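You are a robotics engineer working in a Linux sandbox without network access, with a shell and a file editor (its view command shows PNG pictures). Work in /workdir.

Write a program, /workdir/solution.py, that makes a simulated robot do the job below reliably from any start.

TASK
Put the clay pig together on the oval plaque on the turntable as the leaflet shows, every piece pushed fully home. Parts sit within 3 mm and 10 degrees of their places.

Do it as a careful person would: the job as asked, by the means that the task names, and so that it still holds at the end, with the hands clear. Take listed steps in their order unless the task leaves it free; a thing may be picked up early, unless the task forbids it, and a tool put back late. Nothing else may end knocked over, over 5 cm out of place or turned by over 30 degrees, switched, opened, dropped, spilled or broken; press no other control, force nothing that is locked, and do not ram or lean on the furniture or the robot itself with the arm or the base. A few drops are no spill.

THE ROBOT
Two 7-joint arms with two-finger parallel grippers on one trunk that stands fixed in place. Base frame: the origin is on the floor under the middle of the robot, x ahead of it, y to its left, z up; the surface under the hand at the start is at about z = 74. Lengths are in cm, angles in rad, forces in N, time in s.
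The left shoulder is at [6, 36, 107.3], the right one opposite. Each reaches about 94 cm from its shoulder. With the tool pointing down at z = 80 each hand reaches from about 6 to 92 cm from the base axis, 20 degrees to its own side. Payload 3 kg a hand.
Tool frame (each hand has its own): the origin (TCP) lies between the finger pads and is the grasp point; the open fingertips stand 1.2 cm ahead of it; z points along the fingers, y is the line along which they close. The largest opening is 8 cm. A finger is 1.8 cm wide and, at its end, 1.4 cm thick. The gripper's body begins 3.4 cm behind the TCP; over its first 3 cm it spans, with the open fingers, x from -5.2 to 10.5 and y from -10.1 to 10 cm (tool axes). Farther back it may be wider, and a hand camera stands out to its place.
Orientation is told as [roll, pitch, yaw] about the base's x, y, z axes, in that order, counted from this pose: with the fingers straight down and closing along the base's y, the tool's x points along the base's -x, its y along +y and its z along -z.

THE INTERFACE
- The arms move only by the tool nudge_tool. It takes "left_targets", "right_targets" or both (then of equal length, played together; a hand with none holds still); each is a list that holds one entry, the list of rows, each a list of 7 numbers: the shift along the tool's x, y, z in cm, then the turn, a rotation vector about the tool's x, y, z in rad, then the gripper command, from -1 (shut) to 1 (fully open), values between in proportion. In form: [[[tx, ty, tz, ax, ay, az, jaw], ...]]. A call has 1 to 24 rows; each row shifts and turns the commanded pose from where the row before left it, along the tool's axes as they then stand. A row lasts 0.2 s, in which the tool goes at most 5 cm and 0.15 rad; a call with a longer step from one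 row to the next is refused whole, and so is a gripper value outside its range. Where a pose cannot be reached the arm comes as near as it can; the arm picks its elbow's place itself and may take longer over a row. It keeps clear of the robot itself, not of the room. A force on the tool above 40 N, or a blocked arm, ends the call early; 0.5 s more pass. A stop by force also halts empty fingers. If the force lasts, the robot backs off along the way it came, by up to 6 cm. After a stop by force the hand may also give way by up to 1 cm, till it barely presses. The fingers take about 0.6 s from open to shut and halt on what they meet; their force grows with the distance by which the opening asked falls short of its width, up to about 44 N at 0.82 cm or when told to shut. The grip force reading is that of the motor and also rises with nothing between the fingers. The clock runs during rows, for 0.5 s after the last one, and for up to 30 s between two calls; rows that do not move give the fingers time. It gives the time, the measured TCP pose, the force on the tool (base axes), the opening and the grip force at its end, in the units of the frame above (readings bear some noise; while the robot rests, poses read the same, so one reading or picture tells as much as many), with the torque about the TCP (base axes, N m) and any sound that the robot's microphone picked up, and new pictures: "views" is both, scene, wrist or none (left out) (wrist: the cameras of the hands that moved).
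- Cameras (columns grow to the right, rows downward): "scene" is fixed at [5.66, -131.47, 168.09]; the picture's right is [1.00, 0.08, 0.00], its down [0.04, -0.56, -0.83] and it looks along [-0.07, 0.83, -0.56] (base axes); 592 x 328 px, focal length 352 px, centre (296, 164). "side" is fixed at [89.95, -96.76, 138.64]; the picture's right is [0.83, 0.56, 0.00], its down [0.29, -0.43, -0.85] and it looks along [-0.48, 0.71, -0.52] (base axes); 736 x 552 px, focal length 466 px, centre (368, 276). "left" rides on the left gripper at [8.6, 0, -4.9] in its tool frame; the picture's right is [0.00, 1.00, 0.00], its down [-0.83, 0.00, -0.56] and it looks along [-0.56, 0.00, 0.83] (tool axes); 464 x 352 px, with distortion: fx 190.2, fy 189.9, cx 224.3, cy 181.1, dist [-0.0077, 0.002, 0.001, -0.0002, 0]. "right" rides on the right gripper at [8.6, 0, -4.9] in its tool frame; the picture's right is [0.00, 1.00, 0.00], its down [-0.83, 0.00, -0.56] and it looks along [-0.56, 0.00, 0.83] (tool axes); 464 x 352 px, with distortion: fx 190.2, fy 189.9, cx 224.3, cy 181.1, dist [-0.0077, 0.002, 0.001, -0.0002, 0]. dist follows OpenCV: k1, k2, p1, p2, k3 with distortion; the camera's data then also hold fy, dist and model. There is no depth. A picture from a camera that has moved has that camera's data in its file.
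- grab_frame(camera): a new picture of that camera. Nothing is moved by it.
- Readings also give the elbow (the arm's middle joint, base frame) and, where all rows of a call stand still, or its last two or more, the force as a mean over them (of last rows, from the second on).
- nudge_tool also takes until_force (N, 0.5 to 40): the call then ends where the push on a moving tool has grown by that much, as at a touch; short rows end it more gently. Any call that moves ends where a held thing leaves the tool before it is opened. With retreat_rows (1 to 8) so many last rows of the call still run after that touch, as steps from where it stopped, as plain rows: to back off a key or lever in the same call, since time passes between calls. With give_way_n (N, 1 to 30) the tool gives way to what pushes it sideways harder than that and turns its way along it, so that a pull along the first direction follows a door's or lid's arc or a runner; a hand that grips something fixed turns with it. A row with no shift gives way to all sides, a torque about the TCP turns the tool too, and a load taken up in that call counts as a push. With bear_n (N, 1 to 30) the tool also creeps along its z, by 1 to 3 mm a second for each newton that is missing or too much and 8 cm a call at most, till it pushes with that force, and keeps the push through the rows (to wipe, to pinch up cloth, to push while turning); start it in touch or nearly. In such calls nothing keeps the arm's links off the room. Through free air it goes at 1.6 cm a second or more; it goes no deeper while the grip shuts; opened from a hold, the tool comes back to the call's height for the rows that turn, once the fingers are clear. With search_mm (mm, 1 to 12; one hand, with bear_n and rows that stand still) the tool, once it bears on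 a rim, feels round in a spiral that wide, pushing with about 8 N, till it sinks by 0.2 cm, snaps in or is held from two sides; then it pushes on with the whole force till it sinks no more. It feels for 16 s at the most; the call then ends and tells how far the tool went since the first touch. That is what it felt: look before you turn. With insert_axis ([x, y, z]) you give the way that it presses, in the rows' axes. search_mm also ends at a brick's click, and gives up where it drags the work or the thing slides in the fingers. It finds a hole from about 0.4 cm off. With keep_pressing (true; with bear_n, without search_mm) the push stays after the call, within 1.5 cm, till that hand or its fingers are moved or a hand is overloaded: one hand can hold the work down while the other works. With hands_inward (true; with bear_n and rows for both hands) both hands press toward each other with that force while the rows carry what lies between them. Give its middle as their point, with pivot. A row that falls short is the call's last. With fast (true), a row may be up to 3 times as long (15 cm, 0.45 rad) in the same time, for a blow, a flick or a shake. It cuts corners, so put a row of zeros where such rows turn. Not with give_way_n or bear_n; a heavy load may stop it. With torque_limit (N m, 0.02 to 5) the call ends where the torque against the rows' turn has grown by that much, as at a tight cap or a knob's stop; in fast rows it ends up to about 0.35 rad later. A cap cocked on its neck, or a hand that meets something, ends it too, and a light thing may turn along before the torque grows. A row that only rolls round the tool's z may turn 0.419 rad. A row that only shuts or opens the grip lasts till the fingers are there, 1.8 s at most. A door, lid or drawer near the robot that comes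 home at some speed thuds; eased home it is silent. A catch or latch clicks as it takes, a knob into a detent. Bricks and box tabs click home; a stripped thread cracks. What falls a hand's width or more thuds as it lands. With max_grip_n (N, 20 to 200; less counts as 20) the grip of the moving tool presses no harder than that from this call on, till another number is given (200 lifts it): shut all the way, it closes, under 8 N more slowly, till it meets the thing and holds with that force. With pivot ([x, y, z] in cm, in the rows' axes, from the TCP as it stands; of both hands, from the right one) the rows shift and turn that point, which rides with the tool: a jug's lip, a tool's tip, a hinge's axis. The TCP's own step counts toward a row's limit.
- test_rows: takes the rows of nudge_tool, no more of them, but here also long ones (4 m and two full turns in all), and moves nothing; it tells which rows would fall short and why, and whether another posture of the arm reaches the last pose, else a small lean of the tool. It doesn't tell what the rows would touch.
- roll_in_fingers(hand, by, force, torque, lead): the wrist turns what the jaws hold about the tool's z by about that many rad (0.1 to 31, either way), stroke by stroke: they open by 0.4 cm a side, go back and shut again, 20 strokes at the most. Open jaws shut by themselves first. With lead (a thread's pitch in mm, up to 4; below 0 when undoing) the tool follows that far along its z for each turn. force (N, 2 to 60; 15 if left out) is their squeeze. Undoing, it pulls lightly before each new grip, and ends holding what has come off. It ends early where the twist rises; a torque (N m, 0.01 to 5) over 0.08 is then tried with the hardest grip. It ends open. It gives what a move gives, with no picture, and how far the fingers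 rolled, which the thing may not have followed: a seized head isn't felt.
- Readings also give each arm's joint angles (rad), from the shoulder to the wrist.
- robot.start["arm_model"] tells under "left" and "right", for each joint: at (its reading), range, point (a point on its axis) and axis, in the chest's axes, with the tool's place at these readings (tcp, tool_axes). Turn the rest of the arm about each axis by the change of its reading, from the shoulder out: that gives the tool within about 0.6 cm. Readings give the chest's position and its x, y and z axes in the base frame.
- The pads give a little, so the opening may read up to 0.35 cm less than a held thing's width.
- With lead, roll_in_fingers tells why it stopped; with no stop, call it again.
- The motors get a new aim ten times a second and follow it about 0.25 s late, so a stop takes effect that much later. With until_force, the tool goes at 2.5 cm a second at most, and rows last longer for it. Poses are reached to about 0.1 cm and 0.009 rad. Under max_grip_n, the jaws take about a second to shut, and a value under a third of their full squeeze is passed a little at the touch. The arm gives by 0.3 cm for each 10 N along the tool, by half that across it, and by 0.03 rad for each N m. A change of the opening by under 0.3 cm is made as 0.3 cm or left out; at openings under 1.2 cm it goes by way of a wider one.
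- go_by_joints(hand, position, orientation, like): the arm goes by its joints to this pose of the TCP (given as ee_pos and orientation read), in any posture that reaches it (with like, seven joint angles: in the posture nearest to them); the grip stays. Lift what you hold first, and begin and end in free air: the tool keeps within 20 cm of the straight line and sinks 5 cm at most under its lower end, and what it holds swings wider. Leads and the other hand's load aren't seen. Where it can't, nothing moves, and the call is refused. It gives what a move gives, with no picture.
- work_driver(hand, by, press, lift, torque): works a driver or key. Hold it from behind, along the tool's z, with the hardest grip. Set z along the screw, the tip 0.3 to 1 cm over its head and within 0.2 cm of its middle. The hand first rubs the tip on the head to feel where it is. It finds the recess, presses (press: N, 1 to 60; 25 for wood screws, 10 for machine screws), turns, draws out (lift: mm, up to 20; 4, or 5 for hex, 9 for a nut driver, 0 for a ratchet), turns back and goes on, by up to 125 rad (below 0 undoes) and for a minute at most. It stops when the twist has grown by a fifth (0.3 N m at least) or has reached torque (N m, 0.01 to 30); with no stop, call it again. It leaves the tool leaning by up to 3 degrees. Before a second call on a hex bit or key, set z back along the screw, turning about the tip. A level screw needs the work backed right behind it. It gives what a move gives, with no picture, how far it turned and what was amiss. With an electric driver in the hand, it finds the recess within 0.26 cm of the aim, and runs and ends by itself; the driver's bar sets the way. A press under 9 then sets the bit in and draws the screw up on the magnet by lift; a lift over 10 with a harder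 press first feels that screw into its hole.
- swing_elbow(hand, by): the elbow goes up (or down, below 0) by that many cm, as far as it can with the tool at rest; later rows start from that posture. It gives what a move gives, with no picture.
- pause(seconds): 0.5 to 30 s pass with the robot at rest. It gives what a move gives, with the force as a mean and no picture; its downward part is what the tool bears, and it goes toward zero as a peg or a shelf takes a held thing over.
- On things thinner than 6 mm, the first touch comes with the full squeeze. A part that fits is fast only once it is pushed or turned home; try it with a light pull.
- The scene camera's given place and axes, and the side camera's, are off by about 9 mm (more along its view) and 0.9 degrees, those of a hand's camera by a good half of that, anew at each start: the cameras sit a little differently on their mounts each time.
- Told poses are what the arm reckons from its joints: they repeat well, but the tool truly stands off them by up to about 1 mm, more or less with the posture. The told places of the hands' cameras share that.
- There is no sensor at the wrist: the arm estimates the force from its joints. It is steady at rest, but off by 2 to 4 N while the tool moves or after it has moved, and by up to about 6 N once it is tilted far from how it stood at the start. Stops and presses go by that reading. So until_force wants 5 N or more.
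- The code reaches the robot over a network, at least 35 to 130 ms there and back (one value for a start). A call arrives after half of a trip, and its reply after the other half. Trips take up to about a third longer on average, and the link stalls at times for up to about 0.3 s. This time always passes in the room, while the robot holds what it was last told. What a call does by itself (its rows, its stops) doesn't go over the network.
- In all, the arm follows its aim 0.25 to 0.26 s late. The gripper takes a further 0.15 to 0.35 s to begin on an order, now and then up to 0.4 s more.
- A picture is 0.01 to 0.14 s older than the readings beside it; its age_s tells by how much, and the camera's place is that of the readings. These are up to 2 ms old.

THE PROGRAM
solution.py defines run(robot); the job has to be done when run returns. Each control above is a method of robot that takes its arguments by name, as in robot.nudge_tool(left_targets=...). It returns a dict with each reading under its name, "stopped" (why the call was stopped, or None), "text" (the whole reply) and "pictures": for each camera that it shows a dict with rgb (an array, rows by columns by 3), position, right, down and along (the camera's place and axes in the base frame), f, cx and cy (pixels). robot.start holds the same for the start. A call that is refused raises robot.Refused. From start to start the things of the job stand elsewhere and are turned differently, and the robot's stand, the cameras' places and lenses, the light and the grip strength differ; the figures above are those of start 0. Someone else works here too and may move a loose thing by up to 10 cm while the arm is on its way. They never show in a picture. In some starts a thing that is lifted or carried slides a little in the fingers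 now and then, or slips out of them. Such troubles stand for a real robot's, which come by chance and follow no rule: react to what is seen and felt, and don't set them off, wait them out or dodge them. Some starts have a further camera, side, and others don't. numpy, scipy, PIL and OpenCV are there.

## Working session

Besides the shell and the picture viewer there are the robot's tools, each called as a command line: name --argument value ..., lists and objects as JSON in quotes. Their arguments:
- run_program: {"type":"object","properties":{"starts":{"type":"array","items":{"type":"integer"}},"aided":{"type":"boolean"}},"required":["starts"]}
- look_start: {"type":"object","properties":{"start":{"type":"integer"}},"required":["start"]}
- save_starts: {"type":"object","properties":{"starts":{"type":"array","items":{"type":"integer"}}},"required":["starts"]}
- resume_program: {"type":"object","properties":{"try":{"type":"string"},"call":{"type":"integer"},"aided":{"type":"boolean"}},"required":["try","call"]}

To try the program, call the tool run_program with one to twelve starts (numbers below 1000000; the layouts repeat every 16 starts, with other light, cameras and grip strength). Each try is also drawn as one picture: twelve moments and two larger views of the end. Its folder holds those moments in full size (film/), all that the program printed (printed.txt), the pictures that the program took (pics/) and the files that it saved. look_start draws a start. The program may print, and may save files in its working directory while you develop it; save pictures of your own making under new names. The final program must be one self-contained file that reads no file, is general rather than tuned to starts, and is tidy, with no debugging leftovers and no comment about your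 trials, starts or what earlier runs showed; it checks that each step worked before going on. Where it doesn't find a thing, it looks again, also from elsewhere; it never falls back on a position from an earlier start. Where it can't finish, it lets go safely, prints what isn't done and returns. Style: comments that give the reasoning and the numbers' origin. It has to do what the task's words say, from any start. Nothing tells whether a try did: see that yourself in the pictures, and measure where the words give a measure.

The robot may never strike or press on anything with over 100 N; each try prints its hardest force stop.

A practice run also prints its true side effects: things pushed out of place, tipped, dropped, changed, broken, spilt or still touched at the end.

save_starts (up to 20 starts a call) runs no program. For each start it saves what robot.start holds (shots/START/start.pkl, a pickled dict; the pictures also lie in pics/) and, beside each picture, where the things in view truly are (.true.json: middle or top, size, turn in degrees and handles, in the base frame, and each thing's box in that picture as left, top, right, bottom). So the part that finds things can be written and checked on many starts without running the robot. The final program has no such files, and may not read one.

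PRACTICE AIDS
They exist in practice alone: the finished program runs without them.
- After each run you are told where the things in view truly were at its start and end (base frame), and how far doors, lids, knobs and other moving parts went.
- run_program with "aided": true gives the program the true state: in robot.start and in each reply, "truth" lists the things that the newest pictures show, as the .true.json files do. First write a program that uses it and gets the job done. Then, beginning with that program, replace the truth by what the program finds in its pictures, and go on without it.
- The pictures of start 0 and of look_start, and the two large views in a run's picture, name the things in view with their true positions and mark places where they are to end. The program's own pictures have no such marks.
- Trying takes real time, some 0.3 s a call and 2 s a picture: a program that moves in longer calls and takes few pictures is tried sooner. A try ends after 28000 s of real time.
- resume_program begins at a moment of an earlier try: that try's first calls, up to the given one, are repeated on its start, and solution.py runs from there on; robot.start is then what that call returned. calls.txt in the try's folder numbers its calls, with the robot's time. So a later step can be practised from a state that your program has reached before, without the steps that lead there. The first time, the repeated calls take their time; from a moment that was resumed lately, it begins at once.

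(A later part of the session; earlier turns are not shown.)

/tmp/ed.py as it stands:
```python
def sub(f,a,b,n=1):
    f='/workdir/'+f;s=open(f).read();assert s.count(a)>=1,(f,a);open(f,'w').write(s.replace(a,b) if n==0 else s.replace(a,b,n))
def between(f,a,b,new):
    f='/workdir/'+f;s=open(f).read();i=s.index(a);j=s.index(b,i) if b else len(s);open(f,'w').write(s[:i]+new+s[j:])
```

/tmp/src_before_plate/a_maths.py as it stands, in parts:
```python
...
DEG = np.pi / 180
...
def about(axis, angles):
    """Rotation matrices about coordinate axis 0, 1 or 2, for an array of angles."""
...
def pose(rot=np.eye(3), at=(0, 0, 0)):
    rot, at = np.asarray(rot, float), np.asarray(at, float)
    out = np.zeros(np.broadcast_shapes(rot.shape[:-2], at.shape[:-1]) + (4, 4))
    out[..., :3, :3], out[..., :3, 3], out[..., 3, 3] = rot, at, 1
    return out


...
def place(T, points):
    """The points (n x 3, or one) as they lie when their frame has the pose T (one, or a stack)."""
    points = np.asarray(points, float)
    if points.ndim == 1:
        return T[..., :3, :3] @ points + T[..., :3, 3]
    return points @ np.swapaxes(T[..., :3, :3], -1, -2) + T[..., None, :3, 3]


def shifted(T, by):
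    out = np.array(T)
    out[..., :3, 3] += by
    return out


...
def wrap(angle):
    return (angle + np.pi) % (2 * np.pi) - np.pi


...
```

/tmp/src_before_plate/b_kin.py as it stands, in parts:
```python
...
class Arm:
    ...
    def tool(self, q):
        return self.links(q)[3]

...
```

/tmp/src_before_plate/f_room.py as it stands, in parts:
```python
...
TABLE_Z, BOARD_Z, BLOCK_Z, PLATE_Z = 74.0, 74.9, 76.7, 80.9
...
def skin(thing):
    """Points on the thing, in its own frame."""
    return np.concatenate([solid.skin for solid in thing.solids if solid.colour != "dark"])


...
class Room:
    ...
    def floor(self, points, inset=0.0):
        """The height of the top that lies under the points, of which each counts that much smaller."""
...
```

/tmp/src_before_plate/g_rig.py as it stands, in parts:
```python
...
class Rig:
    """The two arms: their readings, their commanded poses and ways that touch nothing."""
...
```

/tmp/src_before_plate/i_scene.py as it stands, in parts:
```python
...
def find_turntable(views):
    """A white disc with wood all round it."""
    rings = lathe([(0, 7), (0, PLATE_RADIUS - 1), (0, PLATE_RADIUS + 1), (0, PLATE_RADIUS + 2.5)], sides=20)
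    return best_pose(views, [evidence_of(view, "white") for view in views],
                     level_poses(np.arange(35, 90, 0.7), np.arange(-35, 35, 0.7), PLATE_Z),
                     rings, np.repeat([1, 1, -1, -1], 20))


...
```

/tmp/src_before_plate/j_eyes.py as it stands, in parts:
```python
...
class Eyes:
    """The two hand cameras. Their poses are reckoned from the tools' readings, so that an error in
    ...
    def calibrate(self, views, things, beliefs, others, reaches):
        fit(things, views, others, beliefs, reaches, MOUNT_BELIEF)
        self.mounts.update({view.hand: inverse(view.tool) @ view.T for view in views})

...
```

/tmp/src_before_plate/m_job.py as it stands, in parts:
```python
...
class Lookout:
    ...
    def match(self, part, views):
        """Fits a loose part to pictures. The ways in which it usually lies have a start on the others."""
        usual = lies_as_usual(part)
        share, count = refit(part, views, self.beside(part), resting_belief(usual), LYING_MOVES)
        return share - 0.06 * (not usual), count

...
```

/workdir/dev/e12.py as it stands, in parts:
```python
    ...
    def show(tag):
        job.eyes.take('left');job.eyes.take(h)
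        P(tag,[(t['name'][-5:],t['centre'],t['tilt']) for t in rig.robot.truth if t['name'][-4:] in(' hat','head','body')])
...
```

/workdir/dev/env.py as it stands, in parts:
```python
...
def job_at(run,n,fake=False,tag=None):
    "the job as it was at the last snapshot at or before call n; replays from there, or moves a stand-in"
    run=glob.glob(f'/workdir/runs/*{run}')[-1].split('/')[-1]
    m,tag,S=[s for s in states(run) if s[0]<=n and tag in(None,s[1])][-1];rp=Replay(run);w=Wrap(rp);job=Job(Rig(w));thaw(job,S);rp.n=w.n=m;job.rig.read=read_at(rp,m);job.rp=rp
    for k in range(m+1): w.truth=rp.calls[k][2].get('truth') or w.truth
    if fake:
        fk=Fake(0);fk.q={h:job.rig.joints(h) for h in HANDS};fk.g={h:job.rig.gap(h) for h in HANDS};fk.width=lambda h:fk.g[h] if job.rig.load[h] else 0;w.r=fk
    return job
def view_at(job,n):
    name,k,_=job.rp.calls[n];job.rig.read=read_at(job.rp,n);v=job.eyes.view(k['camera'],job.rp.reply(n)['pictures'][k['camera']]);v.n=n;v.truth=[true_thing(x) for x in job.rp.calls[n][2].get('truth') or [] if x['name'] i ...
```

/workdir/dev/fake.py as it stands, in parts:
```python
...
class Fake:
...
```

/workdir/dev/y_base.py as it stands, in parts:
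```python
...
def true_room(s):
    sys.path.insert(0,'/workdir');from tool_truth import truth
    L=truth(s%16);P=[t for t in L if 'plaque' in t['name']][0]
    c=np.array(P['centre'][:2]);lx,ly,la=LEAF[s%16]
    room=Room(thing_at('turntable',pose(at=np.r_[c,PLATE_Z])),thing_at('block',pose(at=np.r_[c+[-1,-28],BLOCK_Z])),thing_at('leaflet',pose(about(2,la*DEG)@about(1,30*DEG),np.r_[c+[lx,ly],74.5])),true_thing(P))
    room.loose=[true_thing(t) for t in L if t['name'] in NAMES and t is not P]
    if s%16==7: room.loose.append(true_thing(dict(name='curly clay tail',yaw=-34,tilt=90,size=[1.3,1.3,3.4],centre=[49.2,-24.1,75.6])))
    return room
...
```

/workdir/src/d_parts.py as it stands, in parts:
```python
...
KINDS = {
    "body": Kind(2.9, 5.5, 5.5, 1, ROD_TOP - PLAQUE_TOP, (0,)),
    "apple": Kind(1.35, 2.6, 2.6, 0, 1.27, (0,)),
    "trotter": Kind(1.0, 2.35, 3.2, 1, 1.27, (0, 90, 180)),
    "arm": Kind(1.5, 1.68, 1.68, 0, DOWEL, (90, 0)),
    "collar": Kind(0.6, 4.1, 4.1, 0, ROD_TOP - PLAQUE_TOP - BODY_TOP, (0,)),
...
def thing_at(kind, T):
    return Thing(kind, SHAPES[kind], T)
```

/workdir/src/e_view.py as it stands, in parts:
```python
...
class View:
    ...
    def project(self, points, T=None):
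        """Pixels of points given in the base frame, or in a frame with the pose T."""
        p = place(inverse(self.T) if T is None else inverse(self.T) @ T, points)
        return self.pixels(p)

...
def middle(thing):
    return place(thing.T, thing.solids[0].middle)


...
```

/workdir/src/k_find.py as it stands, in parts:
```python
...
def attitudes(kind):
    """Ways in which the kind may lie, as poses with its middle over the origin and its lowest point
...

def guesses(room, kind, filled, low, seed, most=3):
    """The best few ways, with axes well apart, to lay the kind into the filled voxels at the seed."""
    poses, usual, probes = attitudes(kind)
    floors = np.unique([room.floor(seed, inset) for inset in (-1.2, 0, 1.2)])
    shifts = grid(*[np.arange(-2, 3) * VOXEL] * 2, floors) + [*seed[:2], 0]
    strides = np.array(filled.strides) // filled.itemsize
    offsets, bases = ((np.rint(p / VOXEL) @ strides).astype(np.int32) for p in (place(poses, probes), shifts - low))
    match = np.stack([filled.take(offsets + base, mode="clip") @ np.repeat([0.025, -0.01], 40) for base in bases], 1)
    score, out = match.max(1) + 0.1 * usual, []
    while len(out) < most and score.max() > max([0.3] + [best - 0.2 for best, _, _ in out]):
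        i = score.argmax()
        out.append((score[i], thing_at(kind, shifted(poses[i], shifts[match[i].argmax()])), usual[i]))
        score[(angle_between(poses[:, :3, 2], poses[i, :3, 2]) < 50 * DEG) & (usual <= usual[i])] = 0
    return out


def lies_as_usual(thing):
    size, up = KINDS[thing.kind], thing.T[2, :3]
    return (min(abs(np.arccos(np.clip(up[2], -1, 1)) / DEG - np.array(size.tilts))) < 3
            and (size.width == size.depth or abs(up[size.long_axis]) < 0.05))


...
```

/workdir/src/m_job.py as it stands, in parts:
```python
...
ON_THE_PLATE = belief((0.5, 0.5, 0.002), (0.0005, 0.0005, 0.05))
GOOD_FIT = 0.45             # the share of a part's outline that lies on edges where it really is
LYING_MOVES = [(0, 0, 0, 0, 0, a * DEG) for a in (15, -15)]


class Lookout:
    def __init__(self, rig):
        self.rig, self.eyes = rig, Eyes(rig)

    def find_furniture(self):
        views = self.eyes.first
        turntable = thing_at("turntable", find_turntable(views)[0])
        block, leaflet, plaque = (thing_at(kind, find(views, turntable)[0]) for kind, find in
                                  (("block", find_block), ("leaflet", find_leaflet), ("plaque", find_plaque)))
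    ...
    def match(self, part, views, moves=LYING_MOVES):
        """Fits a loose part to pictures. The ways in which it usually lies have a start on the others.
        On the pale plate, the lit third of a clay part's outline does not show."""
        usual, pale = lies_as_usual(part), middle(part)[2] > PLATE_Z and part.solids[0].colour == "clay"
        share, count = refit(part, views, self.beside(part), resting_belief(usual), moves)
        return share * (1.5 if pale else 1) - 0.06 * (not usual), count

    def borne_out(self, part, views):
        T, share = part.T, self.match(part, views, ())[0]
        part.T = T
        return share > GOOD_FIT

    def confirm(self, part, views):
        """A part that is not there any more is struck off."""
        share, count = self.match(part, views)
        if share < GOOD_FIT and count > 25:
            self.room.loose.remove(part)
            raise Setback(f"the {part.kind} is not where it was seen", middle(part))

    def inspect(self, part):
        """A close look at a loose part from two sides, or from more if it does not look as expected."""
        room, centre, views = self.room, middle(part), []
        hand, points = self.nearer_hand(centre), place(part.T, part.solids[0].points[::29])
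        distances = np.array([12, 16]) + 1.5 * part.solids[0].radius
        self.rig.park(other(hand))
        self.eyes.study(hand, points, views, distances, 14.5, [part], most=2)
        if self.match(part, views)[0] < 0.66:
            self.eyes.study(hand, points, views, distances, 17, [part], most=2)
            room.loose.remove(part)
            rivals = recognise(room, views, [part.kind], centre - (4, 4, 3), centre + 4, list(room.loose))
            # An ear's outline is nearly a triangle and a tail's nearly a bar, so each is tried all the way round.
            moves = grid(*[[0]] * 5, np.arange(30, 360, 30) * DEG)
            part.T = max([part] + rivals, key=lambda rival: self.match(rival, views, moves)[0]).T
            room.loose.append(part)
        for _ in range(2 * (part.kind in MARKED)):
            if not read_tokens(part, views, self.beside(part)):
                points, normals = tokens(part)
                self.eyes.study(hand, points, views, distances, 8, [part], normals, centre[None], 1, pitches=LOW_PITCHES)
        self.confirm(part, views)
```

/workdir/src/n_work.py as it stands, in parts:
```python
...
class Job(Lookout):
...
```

```bash
cd /workdir && export OPENBLAS_NUM_THREADS=1 && cat > dev/t_trot.py <<'EOF'
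exec(open('/workdir/dev/env.py').read())
def insp_calls(run,kind):
    "call ranges of the inspections"
    out=[];n=0;cur=None;last=0
    for l in open(f'/workdir/runs/{run}/log.txt'):
        if l.startswith('== step'): n=int(l.split()[5]);last=n
        if l.startswith('-- inspect') and kind in l: cur=n
        if l[0]=='#': n=int(l[1:].split()[0])
        if cur is not None and (l.startswith('   confirm') or l.startswith('Step')): out.append((last,cur,n+1));cur=None;n+=1
    return out
if __name__=='__main__':
 for pat in sys.argv[1:]:
  for d in sorted(glob.glob(f'/workdir/runs/{pat}')):
    run=d.split('/')[-1]
    for adv,a,b in insp_calls(run,'trotter'):
        job=job_at(run,adv,tag='advance');V=[view_at(job,n) for n in range(a+1,min(b+1,len(job.rp.calls))) if job.rp.calls[n][0]=='grab_frame']
        if not V: continue
        c=[t for t in V[0].truth if t.kind=='trotter']
        if not c: continue
        t=min(c,key=lambda t:np.linalg.norm(V[0].project(middle(t))-(232,130)))
        room=job.room;room.loose=[p for p in room.loose if np.linalg.norm(middle(p)-middle(t))>1.5]
        tilt=np.degrees(np.arccos(t.T[2,2]))
        for nv in (2,4)[:1+(len(V)>2)]:
            res=[]
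            for tl in (0,90,180):
                best=[]
                for yaw in range(0,360,30):
                    p=thing_at('trotter',pose(about(2,yaw*DEG)@about(1,tl*DEG)));p.T[:3,3]+=middle(t)-middle(p);p.T[2,3]+=room.floor(middle(t))-place(p.T,skin(p))[:,2].min()
                    best.append(job.match(p,V[:nv],())[0])
                res.append(max(best))
            print(run,a,f'v{nv}/{len(V)} true tilt {tilt:.0f} z{middle(t)[2]:.1f}',np.round(res,2))
EOF
python3 dev/t_trot.py '018*' '021*'
```

```text
018_start0 110 v2/3 true tilt 0 z76.0 [0.88 0.49 0.37]
018_start0 110 v4/3 true tilt 0 z76.0 [0.76 0.34 0.27]
018_start0 117 v2/3 true tilt 0 z76.0 [0.8  0.46 0.38]
018_start0 117 v4/3 true tilt 0 z76.0 [0.77 0.46 0.37]
018_start0 201 v2/4 true tilt 0 z76.0 [0.62 0.39 0.28]
018_start0 201 v4/4 true tilt 0 z76.0 [0.67 0.36 0.31]
018_start0 215 v2/3 true tilt 0 z76.0 [0.8  0.5  0.65]
018_start0 215 v4/3 true tilt 0 z76.0 [0.73 0.49 0.44]
018_start0 231 v2/4 true tilt 0 z76.0 [0.82 0.56 0.5 ]
018_start0 231 v4/4 true tilt 0 z76.0 [0.75 0.49 0.41]
018_start0 245 v2/4 true tilt 0 z76.0 [0.68 0.58 0.39]
018_start0 245 v4/4 true tilt 0 z76.0 [0.77 0.43 0.33]
018_start0 298 v2/3 true tilt 0 z76.0 [0.71 0.41 0.34]
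018_start0 298 v4/3 true tilt 0 z76.0 [0.7  0.36 0.3 ]
018_start1 133 v2/3 true tilt 0 z76.0 [0.86 0.52 0.41]
018_start1 133 v4/3 true tilt 0 z76.0 [0.84 0.54 0.39]
018_start1 140 v2/3 true tilt 148 z75.1 [0.52 0.56 0.63]
018_start1 140 v4/3 true tilt 148 z75.1 [0.38 0.46 0.52]
018_start1 201 v2/3 true tilt 90 z76.1 [0.51 0.81 0.51]
018_start1 201 v4/3 true tilt 90 z76.1 [0.43 0.7  0.48]
018_start1 224 v2/3 true tilt 0 z76.0 [0.79 0.55 0.44]
018_start1 224 v4/3 true tilt 0 z76.0 [0.71 0.53 0.38]
018_start1 244 v2/3 true tilt 0 z76.0 [0.76 0.49 0.39]
018_start1 244 v4/3 true tilt 0 z76.0 [0.7  0.47 0.34]
018_start2 117 v2/3 true tilt 180 z75.0 [0.47 0.58 0.81]
018_start2 117 v4/3 true tilt 180 z75.0 [0.37 0.53 0.73]
018_start2 124 v2/3 true tilt 0 z76.0 [0.75 0.45 0.38]
018_start2 124 v4/3 true tilt 0 z76.0 [0.71 0.35 0.31]
018_start2 181 v2/5 true tilt 148 z75.1 [0.47 0.44 0.51]
018_start2 181 v4/5 true tilt 148 z75.1 [0.45 0.54 0.55]
018_start2 215 v2/3 true tilt 90 z75.2 [0.49 0.73 0.45]
018_start2 215 v4/3 true tilt 90 z75.2 [0.47 0.71 0.45]
018_start2 238 v2/3 true tilt 0 z75.1 [0.76 0.51 0.4 ]
018_start2 238 v4/3 true tilt 0 z75.1 [0.69 0.48 0.35]
018_start3 117 v2/3 true tilt 0 z76.0 [0.42 0.43 0.4 ]
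018_start3 117 v4/3 true tilt 0 z76.0 [0.23 0.37 0.33]
018_start3 124 v2/4 true tilt 90 z75.2 [0.49 0.6  0.47]
018_start3 124 v4/4 true tilt 90 z75.2 [0.25 0.55 0.37]
018_start3 141 v2/4 true tilt 90 z75.2 [0.55 0.64 0.41]
018_start3 141 v4/4 true tilt 90 z75.2 [0.54 0.65 0.46]
018_start3 187 v2/4 true tilt 90 z75.2 [0.48 0.61 0.52]
018_start3 187 v4/4 true tilt 90 z75.2 [0.34 0.65 0.41]
018_start3 203 v2/5 true tilt 90 z75.2 [0.56 0.65 0.42]
018_start3 203 v4/5 true tilt 90 z75.2 [0.5  0.7  0.41]
018_start3 218 v2/3 true tilt 90 z75.2 [0.51 0.75 0.6 ]
018_start3 218 v4/3 true tilt 90 z75.2 [0.32 0.72 0.54]
018_start3 247 v2/3 true tilt 0 z75.0 [0.69 0.51 0.38]
018_start3 247 v4/3 true tilt 0 z75.0 [0.74 0.51 0.36]
018_start3 270 v2/4 true tilt 0 z75.1 [0.64 0.33 0.29]
018_start3 270 v4/4 true tilt 0 z75.1 [0.67 0.29 0.25]
018_start4 108 v2/3 true tilt 0 z76.0 [0.8  0.46 0.36]
018_start4 108 v4/3 true tilt 0 z76.0 [0.72 0.38 0.33]
018_start4 115 v2/3 true tilt 0 z76.0 [0.73 0.48 0.4 ]
018_start4 115 v4/3 true tilt 0 z76.0 [0.68 0.42 0.33]
018_start4 177 v2/3 true tilt 0 z76.0 [0.7  0.54 0.43]
018_start4 177 v4/3 true tilt 0 z76.0 [0.66 0.47 0.34]
018_start4 204 v2/3 true tilt 0 z76.0 [0.88 0.55 0.48]
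018_start4 204 v4/3 true tilt 0 z76.0 [0.82 0.44 0.4 ]
018_start7 111 v2/3 true tilt 0 z76.0 [0.83 0.45 0.37]
018_start7 111 v4/3 true tilt 0 z76.0 [0.78 0.4  0.31]
018_start7 118 v2/3 true tilt 0 z76.0 [0.64 0.4  0.35]
018_start7 118 v4/3 true tilt 0 z76.0 [0.7  0.36 0.27]
018_start7 228 v2/3 true tilt 0 z76.0 [0.74 0.4  0.41]
018_start7 228 v4/3 true tilt 0 z76.0 [0.73 0.41 0.36]
021_start5 154 v2/2 true tilt 0 z76.0 [0.74 0.59 0.47]
021_start5 159 v2/4 true tilt 0 z76.0 [0.62 0.46 0.4 ]
021_start5 159 v4/4 true tilt 0 z76.0 [0.65 0.38 0.29]
021_start5 181 v2/3 true tilt 0 z76.0 [0.74 0.52 0.48]
021_start5 181 v4/3 true tilt 0 z76.0 [0.71 0.44 0.4 ]
021_start5 223 v2/3 true tilt 148 z76.0 [0.42 0.51 0.58]
021_start5 223 v4/3 true tilt 148 z76.0 [0.4  0.53 0.56]
021_start5 244 v2/3 true tilt 0 z76.0 [0.69 0.47 0.4 ]
021_start5 244 v4/3 true tilt 0 z76.0 [0.63 0.37 0.29]
021_start5 311 v2/5 true tilt 90 z76.1 [0.46 0.74 0.46]
021_start5 311 v4/5 true tilt 90 z76.1 [0.36 0.73 0.47]
021_start5 328 v2/3 true tilt 90 z76.1 [0.38 0.74 0.57]
021_start5 328 v4/3 true tilt 90 z76.1 [0.36 0.73 0.54]
021_start5 352 v2/3 true tilt 0 z76.0 [0.78 0.55 0.47]
021_start5 352 v4/3 true tilt 0 z76.0 [0.78 0.47 0.4 ]
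021_start5 394 v2/4 true tilt 0 z82.0 [0.8  0.67 0.51]
021_start5 394 v4/4 true tilt 0 z82.0 [0.65 0.52 0.44]
021_start5 468 v2/4 true tilt 0 z83.3 [0.73 0.65 0.46]
021_start5 468 v4/4 true tilt 0 z83.3 [0.89 0.55 0.31]
021_start5 547 v2/3 true tilt 0 z83.3 [0.61 0.39 0.23]
021_start5 547 v4/3 true tilt 0 z83.3 [0.66 0.28 0.25]
021_start8 173 v2/3 true tilt 0 z76.0 [0.59 0.43 0.32]
021_start8 173 v4/3 true tilt 0 z76.0 [0.64 0.36 0.3 ]
021_start8 180 v2/3 true tilt 0 z76.0 [0.67 0.39 0.28]
021_start8 180 v4/3 true tilt 0 z76.0 [0.64 0.36 0.26]
021_start8 259 v2/4 true tilt 0 z82.0 [0.79 0.76 0.67]
021_start8 259 v4/4 true tilt 0 z82.0 [0.95 0.83 0.71]
021_start8 395 v2/4 true tilt 0 z83.3 [0.24 0.27 0.18]
021_start8 395 v4/4 true tilt 0 z83.3 [0.41 0.46 0.2 ]
021_start9 160 v2/3 true tilt 31 z75.6 [0.41 0.56 0.48]
021_start9 160 v4/3 true tilt 31 z75.6 [0.34 0.4  0.46]
021_start9 167 v2/4 true tilt 0 z76.0 [0.71 0.43 0.38]
021_start9 167 v4/4 true tilt 0 z76.0 [0.6  0.36 0.27]
021_start9 218 v2/2 true tilt 0 z76.0 [0.73 0.49 0.38]
021_start9 273 v2/4 true tilt 0 z83.3 [0.33 0.24 0.2 ]
021_start9 273 v4/4 true tilt 0 z83.3 [0.66 0.36 0.19]
021_start9 364 v2/4 true tilt 0 z83.3 [0.49 0.38 0.25]
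021_start9 364 v4/4 true tilt 0 z83.3 [0.45 0.29 0.18]
021_start9 444 v2/5 true tilt 0 z83.3 [0.23 0.28 0.24]
021_start9 444 v4/5 true tilt 0 z83.3 [0.46 0.39 0.26]
```

```bash
cd /workdir && export OPENBLAS_NUM_THREADS=1 && cat > /tmp/e.py <<'EOF'
exec(open('/workdir/dev/ed.py').read())
f='src/m_job.py'
sub(f,'''The ways in which it usually lies have a start on the others.
        On the pale plate, the lit third of a clay part's outline does not show."""
        usual, pale = lies_as_usual(part), middle(part)[2] > PLATE_Z and part.solids[0].colour == "clay"
''','''The ways in which it usually lies have a start on the others."""
        usual = lies_as_usual(part)
''')
sub(f,"return share * (1.5 if pale else 1) - 0.06","return share - 0.06")
sub(f,'''GOOD_FIT = 0.45             # the share of a part's outline that lies on edges where it really is
''','')
sub(f,'''class Lookout:''','''def good_fit(part):
    """The share of its outline that lies on edges where a part really is; on the pale plate its lit side does not show."""
    return 0.45 if middle(part)[2] < PLATE_Z else 0.28


class Lookout:''')
sub(f,"return share > GOOD_FIT","return share > good_fit(part)")
sub(f,"if share < GOOD_FIT and","if share < good_fit(part) and")
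sub(f,'''list(room.loose))
            # An ear's''','''list(room.loose))
            rivals += [thing_at(part.kind, shifted(T, np.r_[centre[:2], room.floor(centre)])) for T in rests(part.kind)]
            # An ear's''')
f='src/k_find.py'
sub(f,'''def guesses(''','''def rests(kind):
    """One pose for each of the usual ways."""
    (poses, usual, _), axis = attitudes(kind), KINDS[kind].long_axis
    return poses[usual & (poses[:, axis, axis] > 0.999)]


def guesses(''')
EOF
python3 /tmp/e.py; grep -n GOOD_FIT src/*; cat > /tmp/s.py <<'EOF'
exec(open('/workdir/dev/env.py').read())
for k in KINDS: print(k,[round(np.degrees(np.arccos(T[2,2]))) for T in rests(k)])
EOF
python3 /tmp/s.py; cat dev/t_off.py
```

```text
body [0]
apple [0]
trotter [0, 90, 180]
arm [0, 90]
collar [0]
tail [0, 90]
head [0]
snout [0, 90, 180]
ear [0, 90]
hat [0, 106]
exec(open('/workdir/dev/env.py').read())
# dry run of the flow on the kinematic stand-in, with vision stubbed out
import os,traceback,faulthandler
faulthandler.dump_traceback_later(float(os.environ.get("LIMIT",3000)),exit=True)
install()
fit=lambda things,*a,**k:np.full((len(things),2),100.)
colour_votes=lambda *a:np.array([50.,0]);Job.find_furniture=lambda j:0;Job.settle_furniture=lambda j,v:0;Job.find_parts=lambda j,*a,**k:0;Job.survey=lambda j:[];read_tokens=read_nostrils=read_cleft=lambda *a:True
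f0=Job.fetch;l0=Job.lay_down
def fetch(j,p): fk.width=lambda h:p.width-.1 if h==p.hand else 0;f0(j,p)
def lay(j,h,reach=None):
    k=j.rig.load[h].kind;r0=Job.release;got=[]
    def rel(j,h,a): got.append(j.held(h).T);r0(j,h,a)
    Job.release=rel
    n=len(j.room.loose)
    try: spot=l0(j,h,reach)
    finally: Job.release=r0
    if len(j.room.loose)>n: return
    T=got[0];tilt=np.degrees(np.arccos(T[2,2]));rest=min({'trotter':(0,90,180),'snout':(90,180)}.get(k,KINDS[k].tilts[:1]),key=lambda r:abs(r-tilt));m=SHAPES[k][0].middle;c=place(T,m)
    R=turn(unit(np.cross(EZ,T[:3,2])+1e-9*EX)*(rest-tilt)*DEG)@T[:3,:3];R=frame_from(R[:,2],np.cross(R[:,2],EZ)) if k=='ear' else R
    p=thing_at(k,pose(R,c-R@m));p.T[2,3]+=j.room.floor(c)-place(p.T,skin(p))[:,2].min();j.room.loose.append(p);return spot
Job.fetch=fetch;Job.lay_down=lay;TRIES=8
for s in map(int,sys.argv[1:]):
    os.makedirs(f'/workdir/runs/000_off{s}_',exist_ok=True);sys.stdout=open(f'/workdir/runs/000_off{s}_/log.txt','w',buffering=1)
    fk=Fake(s);job=Job(Rig(Wrap(fk)));job.room=job.rig.room=true_room(s);c=time.process_time()
    for t in job.room.loose:
        if t.kind=='trotter' and abs(t.T[2,2])<.1: t.T=t.T@pose(about(2,np.pi/2))
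    try: job.work();job.finish()
    except Exception: P(traceback.format_exc())
    P('END',len(job.room.built),round(job.rig.read['t']),round(time.process_time()-c))
```

```bash
cd /workdir && cat src/g_rig.py; head -30 src/a_maths.py; ls shots
```

```text
# ----------------------------------------------------------------------------------------------
# Moving the arms
# ----------------------------------------------------------------------------------------------
MOST_ROWS, MOST_TURN = 24, 0.12     # of a call and of a row; the interface allows 0.15 rad
WIDEST = 8.0
PARKED = np.array([38.0, 33.0, 108.0])      # the left hand; the right one opposite
TUCKED = np.array([33.0, 56.0, 116.0])      # for when the other hand comes right across


class Setback(Exception):
    """A step did not go as planned; the job takes stock and tries again. Near is the place round
    which a part now has to be looked for."""

    def __init__(self, reason, near=None):
        super().__init__(reason)
        self.near = near


class NoWay(Setback):
    """The arm cannot get there; nothing has been touched."""


def other(hand):
    return HANDS[hand == "left"]


def hops(arm, a, b):
    """The move from posture a to b in pieces for which the robot has no cause to choose a way of its
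    own: the tool leaves the straight line by half of what go_by_joints allows at the most."""
    at = arm.tool(np.linspace(a, b, 9))[:, :3, 3]
    if (np.abs(b - a).max() < 1.8 and np.linalg.norm(at - np.linspace(at[0], at[-1], 9), axis=1).max() < 10
            and at[:, 2].min() > at[[0, -1], 2].min() - 2.5):
        return [b]
    return hops(arm, a, (a + b) / 2) + hops(arm, (a + b) / 2, b)


class Rig:
    """The two arms: their readings, their commanded poses and ways that touch nothing."""

    def __init__(self, robot):
        self.robot, self.read = robot, robot.start
        self.arms = {hand: Arm(hand, robot.start) for hand in HANDS}
        self.aim = {hand: self.tool(hand) for hand in HANDS}        # rows count from here
        self.opening = {hand: WIDEST for hand in HANDS}             # as last asked for
        self.load = {hand: None for hand in HANDS}                  # a thing, posed in the tool's frame
        self.trail = {hand: [] for hand in HANDS}                   # postures that lead back
        self.shunned = {hand: [] for hand in HANDS}                 # and those that could not be got to
        self.dice, self.room = np.random.default_rng(0), None

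    def tool(self, hand):
        return pose(Rotation.from_euler("xyz", self.read[hand + "_orientation"]).as_matrix() @ TOOL_DOWN,
                    self.read[hand + "_ee_pos"])

    def joints(self, hand):
        return np.array(self.read[hand + "_joint angles"])

    def gap(self, hand):
        return self.read[hand + "_finger_gap"]

    def force(self, hand):
        return np.array(self.read.get(hand + "_mean force", self.read[hand + "_force"]))

    def apart(self, hand, q, gap, other_q=None, other_gap=None):
        """For each of the postures q how far the arm stays from the other arm."""
        arm, second = self.arms[hand], self.arms[other(hand)]
        other_q = self.joints(other(hand)) if other_q is None else other_q
        other_gap = self.gap(other(hand)) if other_gap is None else other_gap
        mine, theirs = arm_balls(arm, q), arm_balls(second, other_q)
        to_tool, their_tool = inverse(arm.tool(q)), second.tool(other_q)
        return np.minimum.reduce([
            (np.linalg.norm(mine[:, :, None] - theirs, axis=-1) - BALL_RADII[:, None] - BALL_RADII).min((1, 2)),
            (outside_gripper(place(to_tool, theirs), gap) - BALL_RADII).min(1),
            (outside_gripper(place(inverse(their_tool), mine), other_gap) - BALL_RADII).min(1),
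            outside_gripper(place(to_tool @ their_tool, gripper_skin(other_gap)), gap).min(1),
            outside_gripper(place(inverse(to_tool @ their_tool), gripper_skin(gap)), other_gap).min(1)])

    def arm_clearance(self, hand, q):
        """How far the arm's links stay from the room and the trunk, and its forearm from its own gripper."""
        arm = self.arms[hand]
        balls, tools = arm_balls(arm, q), arm.tool(q)
        own = outside_gripper(place(inverse(tools), balls[:, :8]), WIDEST) - BALL_RADII[:8] + 1
        x, y, z = np.moveaxis(np.concatenate([balls[:, 6:], place(tools, PALM_SKIN[::9])], 1), -1, 0)
        trunk = np.maximum(np.hypot(x - arm.shoulder[0], np.abs(y) - abs(arm.shoulder[1])), z - arm.shoulder[2])
        trunk[:, :len(BALL_RADII) - 6] -= BALL_RADII[6:]
        mast = np.hypot(balls[..., 0] - MAST_X, balls[..., 1]) - BALL_RADII
        return np.minimum.reduce([self.room.ball_clearance(balls, BALL_RADII), own.min(1),
                                  trunk.min(1) - SHOULDER_RADIUS, mast.min(1) - MAST_RADIUS]
                                 + [20 * (np.abs(q - shunned).max(1) - 0.25) for shunned in self.shunned[hand]])

    def clearance(self, hand, q):
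        """The same for arm, gripper and load. A load stays over the table, in case that it slips."""
        tools, load = self.arms[hand].tool(q), self.load[hand]
        out = [self.room.clearance(tools, self.gap(hand)), self.arm_clearance(hand, q) + 1,
               self.apart(hand, q, self.gap(hand))]
        if load is not None:
            out += [self.room.ball_clearance(place(tools @ load.T, skin(load)[::5]), 0),
                    self.room.inside_table(tools[:, :3, 3]) / 3]
        return np.minimum.reduce(out)

    def postures(self, hand, T, near=None):
        """The postures for a tool pose in which the arm is clear of the room, best first."""
        arm = self.arms[hand]
        q = arm.postures(T)
        near = self.joints(hand) if near is None else near
        if not len(q):
            return q
        room = self.arm_clearance(hand, q)
        order = np.argsort(arm.awkwardness(q) + 0.04 * np.sum((q - near) ** 2, 1) + 0.6 * np.exp(-np.abs(room)))
        return q[order[room[order] > 0]]

    def way(self, hand, goal):
        """Postures on a free way to the goal, straight in the joints between them; None without one.
        The ways that are tried lead by poses drawn back from, or lifted over, the two ends, and by
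        those that the arm came by."""
        arm, start = self.arms[hand], self.joints(hand)
        least = np.minimum(1.8, self.clearance(hand, np.array([start, goal])) - 0.25)

        def free(a, b):
            travel = np.linalg.norm(np.diff(arm.tool(np.linspace(a, b, 9))[:, :3, 3], axis=0), axis=1).sum()
            q = np.linspace(a, b, int((travel + 14 * np.abs(b - a).max()) / 2.0) + 3)[1:-1]
            # Next to an end that is itself near to something, the way may be as near.
            need = np.minimum.reduce([low + 0.5 * np.abs(q - end).max(1) / 0.15 for low, end in zip(least, (start, goal))]
                                     + [np.full(len(q), 1.6)])
            return all(np.all(self.clearance(hand, q[i::4]) > need[i::4]) for i in range(min(4, len(q))))

        if free(start, goal):
            return [goal]
        nodes = [start, goal] + self.trail[hand][-4:]
        for end in (start, goal):
            T = arm.tool(end)
            for by in (8 * EZ - 4 * T[:3, 2], (108 - T[2, 3]) * EZ, 14 * EZ + 12 * arm.side * EY - 8 * EX):
                q = arm.postures(shifted(T, by))
                nodes += list(q[np.argsort(np.sum((q - end) ** 2, 1))[:1]])
        for roll in (start[6], goal[6]):
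            nodes.append(np.r_[0, -0.35, 0, 2.25, 0, 1.2, roll])
        verdicts, worst = {(0, 1): False}, arm.awkwardness(np.array([start, goal])).max() + 1.5
        for _ in range(4):
            cost = np.abs(np.array(nodes)[:, None] - nodes).max(-1) + 0.5
            while True:
                for (i, j), verdict in verdicts.items():
                    cost[i, j] = cost[j, i] = cost[i, j] if verdict else np.inf
                length, before = shortest_path(cost, indices=0, return_predecessors=True)
                if np.isinf(length[1]):
                    break
                chain = [1]
                while chain[0]:
                    chain.insert(0, before[chain[0]])
                for link in zip(chain, chain[1:]):
                    if link not in verdicts:
                        verdicts[link] = free(nodes[link[0]], nodes[link[1]])
                    if not verdicts[link]:
                        break
                else:
                    return [nodes[i] for i in chain[1:]]
            # No luck so far: some postures at random near those that are known.
            more = np.array(nodes)[self.dice.integers(len(nodes), size=80)] + self.dice.normal(0, 0.25, (80, 7))
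            more = more[np.all((more > arm.low + JOINT_MARGIN) & (more < arm.high - JOINT_MARGIN), 1)
                        & (arm.awkwardness(more) < worst)]
            nodes += list(more[self.clearance(hand, more) > 1.8][:6]) if len(more) else []
        return None

    def go(self, hand, T, q=None):
        """Takes the tool to the pose T by a free way, in the posture q or else the best one."""
        arm, choice = self.arms[hand], self.postures(hand, T) if q is None else q[None]
        choice = choice[self.apart(hand, choice, self.gap(hand)) > 0.5] if len(choice) else choice
        way = self.way(hand, choice[0]) if len(choice) else None
        if way is None:
            raise NoWay("there is no free way")
        for node in way:
            self.trail[hand].append(self.joints(hand))
            for hop in hops(arm, self.joints(hand), node):
                self.hop(hand, T if np.allclose(hop, way[-1]) else arm.tool(hop), hop)

    def approach(self, hand, reach):
        """Goes to where a planned reach begins. If that fails, the next plan will be another one."""
        second = other(hand)
        self.park(second)
        if self.apart(hand, reach.run, reach.opening).min() < 6:
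            aside = min(TUCKED[1], self.room.centre[1] + WALL_Y - 14) if second == "left" else -TUCKED[1]
            self.go(second, pose(TOOL_DOWN, (TUCKED[0], aside, TUCKED[2])))
        try:
            self.go(hand, reach.entry, reach.q)
        except NoWay:
            self.shunned[hand].append(reach.q)
            raise

    def park(self, hand, other_first=True):
        """Takes the hand up and back to its own side, out of the other one's way."""
        at, (x, y, z) = PARKED * [1, self.arms[hand].side, 1], self.tool(hand)[:3, 3]
        if x < at[0] + 1 and y / at[1] > 0.97 and z > at[2] - 1 and turn_between(self.tool(hand), TOOL_DOWN) < 0.1:
            return
        try:
            self.go(hand, pose(TOOL_DOWN, at))
        except NoWay:
            if not other_first or self.load[other(hand)]:
                raise
            self.park(other(hand), False)
            self.go(hand, pose(TOOL_DOWN, at))

    def hop(self, hand, T, q):
        """One move by the joints; in two halves if the robot refuses it, as it may a wide turn."""
        angles, start = Rotation.from_matrix(T[:3, :3] @ TOOL_DOWN).as_euler("xyz"), self.joints(hand)
        try:
            self.read = self.robot.go_by_joints(hand=hand, position=T[:3, 3].tolist(),
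                                                orientation=angles.tolist(), like=q.tolist())
        except self.robot.Refused as refusal:
            if np.abs(q - start).max() < 0.3:
                self.shunned[hand].append(q)
                raise NoWay(f"the robot refused a move: {refusal}")
            self.hop(hand, self.arms[hand].tool((start + q) / 2), (start + q) / 2)
            return self.hop(hand, T, q)
        self.aim[hand] = self.tool(hand) if self.read["stopped"] else T
        if self.read["stopped"]:
            raise Setback(self.read["stopped"])

    def play(self, hand, rows, end, **options):
        """One call of rows, after which the commanded pose is end unless the call was stopped."""
        rows = np.c_[rows, np.full(len(rows), self.opening[hand] / 4 - 1)]
        self.read = self.robot.nudge_tool(**{hand + "_targets": [rows.tolist()]}, **options)
        self.aim[hand] = self.tool(hand) if self.read["stopped"] or "bear_n" in options else end
        return not self.read["stopped"]

    def glide(self, hand, *poses, pace=2.5, **options):
        """Straight moves through the poses, pace cm to a row. Tells whether they ran to their end."""
        run = [self.aim[hand]]
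        for T in poses:
            count = max(np.linalg.norm(T[:3, 3] - run[-1][:3, 3]) / pace, turn_between(run[-1], T) / MOST_TURN)
            run += list(blend(run[-1], T, np.linspace(0, 1, int(count) + 2)[1:]))
        for i in range(0, len(run) - 1, MOST_ROWS):
            some = np.array(run[i:i + MOST_ROWS + 1])
            steps = inverse(some[:-1]) @ some[1:]
            if not self.play(hand, np.c_[steps[:, :3, 3], turn_vector(steps[:, :3, :3])], some[-1], **options):
                return False
        return True

    def stand(self, hand, rows=1, **options):
        return self.play(hand, np.zeros((rows, 6)), self.aim[hand], **options)

    def jaws(self, hand, opening, **options):
        self.opening[hand] = float(np.clip(opening, 0, WIDEST))
        self.stand(hand, **options)


import collections
import contextlib
import functools
import itertools
from dataclasses import dataclass, field

import cv2
import numpy as np
from scipy import interpolate, linalg, ndimage, optimize
from scipy.sparse.csgraph import shortest_path
from scipy.spatial import ConvexHull
from scipy.spatial.transform import Rotation

# ----------------------------------------------------------------------------------------------
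# Poses: 4 x 4 matrices, cm and rad
# ----------------------------------------------------------------------------------------------
DEG = np.pi / 180
EX, EY, EZ = np.eye(3)
TOOL_DOWN = np.diag([-1.0, 1.0, -1.0])      # the tool's axes at roll = pitch = yaw = 0
HANDS = ("left", "right")


def unit(v):
    v = np.asarray(v, float)
    return v / np.maximum(np.linalg.norm(v, axis=-1, keepdims=True), 1e-12)


def grid(*axes):
    """All combinations of the values on the axes, one to a row."""
    return np.stack(np.meshgrid(*axes, indexing="ij"), -1).reshape(-1, len(axes))
0
1
10
11
12
13
14
15
2
3
4
5
6
7
8
9
```

save_starts --starts '[48,49,50,51,52,53,54,55,56,57,58,59,60,61,62,63]'

```text
shots/48: start.pkl, pics/000_scene.true.json, pics/000_right.true.json, pics/000_left.true.json, pics/000_side.true.json
shots/49: start.pkl, pics/000_scene.true.json, pics/000_right.true.json, pics/000_left.true.json, pics/000_side.true.json
shots/50: start.pkl, pics/000_scene.true.json, pics/000_right.true.json, pics/000_left.true.json, pics/000_side.true.json
shots/51: start.pkl, pics/000_scene.true.json, pics/000_right.true.json, pics/000_left.true.json, pics/000_side.true.json
shots/52: start.pkl, pics/000_scene.true.json, pics/000_right.true.json, pics/000_left.true.json, pics/000_side.true.json
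shots/53: start.pkl, pics/000_scene.true.json, pics/000_right.true.json, pics/000_left.true.json, pics/000_side.true.json
shots/54: start.pkl, pics/000_scene.true.json, pics/000_right.true.json, pics/000_left.true.json, pics/000_side.true.json
shots/55: start.pkl, pics/000_scene.true.json, pics/000_right.true.json, pics/000_left.true.json, pics/000_side.true.json
shots/56: start.pkl, pics/000_scene.true.json, pics/000_right.true.json, pics/000_left.true.json, pics/000_side.true.json
shots/57: start.pkl, pics/000_scene.true.json, pics/000_right.true.json, pics/000_left.true.json, pics/000_side.true.json
shots/58: start.pkl, pics/000_scene.true.json, pics/000_right.true.json, pics/000_left.true.json, pics/000_side.true.json
shots/59: start.pkl, pics/000_scene.true.json, pics/000_right.true.json, pics/000_left.true.json, pics/000_side.true.json
shots/60: start.pkl, pics/000_scene.true.json, pics/000_right.true.json, pics/000_left.true.json, pics/000_side.true.json
shots/61: start.pkl, pics/000_scene.true.json, pics/000_right.true.json, pics/000_left.true.json, pics/000_side.true.json
shots/62: start.pkl, pics/000_scene.true.json, pics/000_right.true.json, pics/000_left.true.json, pics/000_side.true.json
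shots/63: start.pkl, pics/000_scene.true.json, pics/000_right.true.json, pics/000_left.true.json, pics/000_side.true.json
```

```bash
cd /workdir && cat dev/fake.py tool_truth.py | head -90
```

```text
import glob
"kinematic stand-in for the robot (no pictures, no contact)"
class Fake:
    offline=True
    class Refused(Exception): pass
    def __init__(s,start):
        s.start=pickle.load(open(f'/workdir/shots/{start}/start.pkl','rb'));s.arm={h:Arm(h,s.start) for h in HANDS}
        s.q={h:np.array(s.start[h+'_joint angles']) for h in HANDS};s.g={h:8. for h in HANDS};s.t=0;s.width=lambda h:0
    def reply(s,stopped=None):
        r=dict(stopped=stopped,text='',t=s.t,pictures=s.start['pictures'])
        for h in HANDS:
            T=s.arm[h].tool(s.q[h]);r[h+'_ee_pos']=T[:3,3].round(2).tolist();r[h+'_orientation']=Rotation.from_matrix(T[:3,:3]@TOOL_DOWN).as_euler('xyz').tolist()
            r[h+'_joint angles']=s.q[h].tolist();r[h+'_finger_gap']=s.g[h];r[h+'_gripper_force']=0;r[h+'_force']=[0,0,0];r[h+'_moment']=[0,0,0]
        return r
    def go_by_joints(s,hand,position,orientation,like):
        s.t+=1+np.abs(s.q[hand]-like).max()*2.5;s.q[hand]=np.array(like);return s.reply()
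    def nudge_tool(s,**k):
        for h in HANDS:
            if h+'_targets' in k:
                T=s.arm[h].tool(s.q[h]);P=[]
                for r in k[h+'_targets'][0]: T=T@pose(turn(r[3:6]),r[:3]);P.append(T);s.t+=.2
                Q=s.arm[h].follow(s.q[h],P)
                if Q is None: return s.reply('fell short')
                s.q[h]=Q[-1];s.g[h]=max(r[6]*4+4,s.width(h))
        s.t+=.5;return s.reply()
    def grab_frame(s,camera): return s.reply()
    def pause(s,seconds): return s.reply()
class End(BaseException): pass
class Replay:
    "plays a run's tape back"
    offline=True
    class Refused(Exception): pass
    def __init__(s,run,upto=10**9):
        s.dir=f'/workdir/runs/{run}';s.calls=[];s.n=0;s.upto=upto;s.off=[]
        with open(s.dir+'/tape.pkl','rb') as f:
            try:
                while True: s.calls.append(pickle.load(f))
            except EOFError: pass
        names=sorted({f.split('/')[-1].split('_')[0] for f in glob.glob(s.dir+'/pics/*.png')},key=int)
        s.names=dict(zip([n for n,c in enumerate(s.calls) if c[2]['pictures']],names))
        s.start=s.reply(0)
    def reply(s,n):
        r=dict(s.calls[n][2]);r['pictures']={c:{**p,'rgb':cv2.imread(f'{s.dir}/pics/{s.names[n]}_{c}.png')[:,:,::-1]} for c,p in r['pictures'].items()};return r
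    def __getattr__(s,name):
        def f(**k):
            s.n+=1
            if s.n>=len(s.calls) or s.n>s.upto or s.calls[s.n][0]!=name: raise End(s.n,name,k)
            return s.reply(s.n)
        return f
import json,glob,sys
def truth(s):
    out={}
    for f in sorted(glob.glob(f'/workdir/shots/{s}/pics/*.true.json')):
        for t in json.load(open(f))['things']:
            out[(t['name'],tuple(t['centre']))]=t
    return [out[k] for k in sorted(out)]
if __name__=='__main__':
  for s in sys.argv[1:]:
    print('---',s)
    for t in truth(s):
        print(f"{t['name'][:22]:22s}",t['centre'],t.get('size'),t.get('yaw'),t.get('tilt'),t.get('foot_top_z'), t.get('now',''))
```

```bash
cd /workdir && export OPENBLAS_NUM_THREADS=1 && cat > dev/t_furn.py <<'EOF'
exec(open('/workdir/dev/env.py').read())
for s in sorted(map(int,[d.split('/')[-1] for d in glob.glob('/workdir/shots/*')])):
    job=Job(Rig(Fake(s)));V=job.eyes.first;R=true_room(s)
    T,st=find_turntable(V);tt=thing_at('turntable',T);sc=[f(V,tt)[1] for f in (find_block,find_leaflet,find_plaque)]
    job.find_furniture();r=job.room
    d=lambda a,b:np.linalg.norm((a.T-b.T)[:2,3])
    print(s,np.round([st]+sc,2),f'err tt {d(r.turntable,R.turntable):.1f} bl {d(r.block,R.block):.1f}/{yaw(r.block.T):.0f} lf {d(r.leaflet,R.leaflet):.1f}/{yaw(r.leaflet.T)-yaw(R.leaflet.T):.0f} pq {d(r.plaque,R.plaque):.1f}/{wrap((yaw(r.plaque.T)-yaw(R.plaque.T))*DEG)/DEG:.0f}',job.rig.tool('left')[:3,3].round(),job.rig.tool('right')[:3,3].round(),R.centre.round())
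EOF
python3 dev/t_furn.py
```

```text
0 [1.63 1.4  1.3  1.25] err tt 0.4 bl 0.6/-0 lf 0.6/0 pq 0.3/2 [ 48.  29. 114.] [ 53. -15. 113.] [65.  0.]
1 [1.46 1.   1.65 0.58] err tt 0.3 bl 0.4/-0 lf 0.4/-0 pq 0.2/-2 [ 49.  25. 109.] [ 52. -23. 111.] [ 55. -10.]
2 [1.72 1.14 1.72 0.84] err tt 0.2 bl 0.1/0 lf 0.1/-0 pq 0.6/-2 [ 60.  17. 115.] [ 59. -34. 110.] [ 60. -10.]
3 [1.54 1.02 1.47 0.88] err tt 0.6 bl 0.6/0 lf 0.6/0 pq 1.1/2 [ 67.  13. 114.] [ 48. -26. 109.] [ 60. -10.]
4 [1.59 1.88 1.24 0.53] err tt 0.3 bl 0.3/0 lf 0.4/0 pq 0.5/-2 [ 49.  22. 113.] [ 62. -25. 107.] [70.  5.]
5 [1.32 1.33 1.11 1.54] err tt 0.7 bl 0.6/-0 lf 0.6/-0 pq 0.2/-2 [ 52.  12. 106.] [ 55. -37. 106.] [ 65. -10.]
6 [1.6  1.14 1.44 0.41] err tt 0.3 bl 0.5/0 lf 0.5/-0 pq 1.4/42 [ 54.  25. 115.] [ 57. -19. 115.] [65. -5.]
7 [1.58 0.94 1.51 1.15] err tt 0.5 bl 0.6/-0 lf 0.3/-0 pq 0.7/2 [ 48.  24. 108.] [ 68. -11. 115.] [60.  5.]
8 [1.81 1.12 1.64 1.64] err tt 0.2 bl 0.1/0 lf 0.4/-0 pq 0.9/2 [ 60.  17. 113.] [ 58. -36. 115.] [ 60. -10.]
9 [1.58 1.   1.47 0.77] err tt 0.2 bl 0.4/0 lf 0.3/-0 pq 0.6/-2 [ 61.  19. 107.] [ 53. -26. 115.] [ 60. -10.]
10 [1.45 1.   1.62 0.98] err tt 0.1 bl 0.1/0 lf 0.2/-1 pq 0.1/-2 [ 52.  24. 106.] [ 59. -27. 107.] [60. -5.]
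11 [1.53 0.98 1.41 0.71] err tt 0.2 bl 0.1/-0 lf 0.3/-0 pq 0.6/-2 [ 51.  24. 113.] [ 63. -23. 115.] [55.  0.]
12 [1.73 1.25 1.4  0.73] err tt 0.3 bl 0.5/0 lf 0.2/-0 pq 0.1/-2 [ 50.  13. 106.] [ 58. -26. 110.] [65. -5.]
13 [1.67 1.06 1.79 1.03] err tt 0.3 bl 0.3/0 lf 0.3/-1 pq 0.2/2 [ 59.  14. 110.] [ 51. -38. 115.] [ 55. -10.]
14 [1.63 1.28 1.42 0.86] err tt 0.8 bl 0.9/-0 lf 0.8/0 pq 1.0/-2 [ 46.  27. 108.] [ 57. -18. 109.] [65.  0.]
15 [1.36 1.01 1.5  0.65] err tt 0.4 bl 0.3/-0 lf 0.4/-1 pq 0.2/-2 [ 61.  33. 113.] [ 59. -17. 109.] [60.  5.]
48 [1.37 1.41 1.02 0.17] err tt 0.7 bl 0.8/0 lf 0.7/1 pq 0.9/2 [ 49.  29. 115.] [ 53. -18. 114.] [65.  0.]
49 [1.77 1.11 1.7  1.32] err tt 0.3 bl 0.5/0 lf 0.2/-0 pq 0.6/2 [ 52.  21. 116.] [ 50. -21. 110.] [ 55. -10.]
50 [1.75 1.31 1.45 1.41] err tt 1.1 bl 1.1/-0 lf 1.4/-1 pq 0.8/2 [ 60.  13. 114.] [ 42. -30. 108.] [ 60. -10.]
51 [1.52 1.   1.56 1.57] err tt 0.4 bl 0.5/0 lf 0.6/0 pq 0.4/-2 [ 64.  19. 111.] [ 62. -29. 115.] [ 60. -10.]
52 [1.54 1.29 1.18 1.37] err tt 0.3 bl 0.3/-0 lf 0.5/0 pq 0.7/-2 [ 46.  32. 106.] [ 59. -17. 108.] [70.  5.]
53 [1.28 0.86 1.01 0.35] err tt 0.3 bl 0.7/-0 lf 0.4/-1 pq 0.9/-2 [ 67.  17. 111.] [ 43. -31. 113.] [ 65. -10.]
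54 [1.72 1.23 1.74 1.26] err tt 0.2 bl 0.1/-0 lf 0.2/-1 pq 0.4/2 [ 55.  26. 115.] [ 50. -16. 111.] [65. -5.]
55 [1.83 1.13 1.65 1.18] err tt 0.2 bl 0.2/-0 lf 0.3/0 pq 0.2/-2 [ 50.  28. 109.] [ 52. -13. 112.] [60.  5.]
56 [1.22 1.   1.48 0.93] err tt 0.6 bl 0.7/0 lf 0.8/-1 pq 0.7/2 [ 65.  23. 112.] [ 63. -26. 114.] [ 60. -10.]
57 [1.46 0.99 1.64 0.76] err tt 0.7 bl 0.6/-0 lf 0.5/0 pq 0.6/-2 [ 63.  15. 106.] [ 56. -31. 108.] [ 60. -10.]
58 [1.63 1.06 1.39 0.67] err tt 0.4 bl 0.3/-0 lf 0.4/-1 pq 0.4/-2 [ 54.  26. 112.] [ 54. -29. 113.] [60. -5.]
59 [1.34 0.99 1.7  0.98] err tt 0.4 bl 0.3/1 lf 0.6/-0 pq 0.4/2 [ 60.  34. 110.] [ 51. -19. 114.] [55.  0.]
60 [1.8  1.4  1.46 1.48] err tt 0.5 bl 0.6/-0 lf 0.8/-1 pq 0.8/2 [ 53.  15. 112.] [ 57. -29. 107.] [65. -5.]
61 [1.49 1.   1.59 0.48] err tt 1.1 bl 1.1/0 lf 1.0/-1 pq 1.3/2 [ 62.  18. 112.] [ 54. -29. 110.] [ 55. -10.]
62 [1.42 1.   1.51 1.31] err tt 0.5 bl 1.0/-1 lf 0.9/-0 pq 0.4/-2 [ 56.  39. 111.] [ 66. -18. 111.] [65.  0.]
63 [1.38 1.64 1.39 0.67] err tt 0.6 bl 0.6/0 lf 0.7/0 pq 0.6/-2 [ 47.  23. 111.] [ 63. -12. 105.] [60.  5.]
```

```bash
cd /workdir && export OPENBLAS_NUM_THREADS=1 && cat > /tmp/e.py <<'EOF'
exec(open('/workdir/dev/ed.py').read())
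f='src/m_job.py'
between(f,'''        self.rig, self.eyes = rig, Eyes(rig)
''','''        self.eyes.calibrate(views, [turntable, block, leaflet]''','''@@''')
EOF
cat dev/ed.py; grep -n "find_furniture" -A10 src/m_job.py | head -14
```

```text
def sub(f,a,b,n=1):
    f='/workdir/'+f;s=open(f).read();assert s.count(a)>=1,(f,a);open(f,'w').write(s.replace(a,b) if n==0 else s.replace(a,b,n))
def between(f,a,b,new):
    f='/workdir/'+f;s=open(f).read();i=s.index(a);j=s.index(b,i) if b else len(s);open(f,'w').write(s[:i]+new+s[j:])
19:    def find_furniture(self):
20-        views = self.eyes.first
21-        turntable = thing_at("turntable", find_turntable(views)[0])
22-        block, leaflet, plaque = (thing_at(kind, find(views, turntable)[0]) for kind, find in
23-                                  (("block", find_block), ("leaflet", find_leaflet), ("plaque", find_plaque)))
24-        self.eyes.calibrate(views, [turntable, block, leaflet], [belief((2, 2, 0.03), 0.002), ON_A_TOP, LEAFLET_BELIEF],
25-                            [], (6, 3, 1.5))
26-        self.room = self.rig.room = Room(turntable, block, leaflet, plaque)
27-
28-    def floor_cells(self, reach=0):
29-        """Points just over the table where parts are laid out; with reach, also that much farther out and
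```

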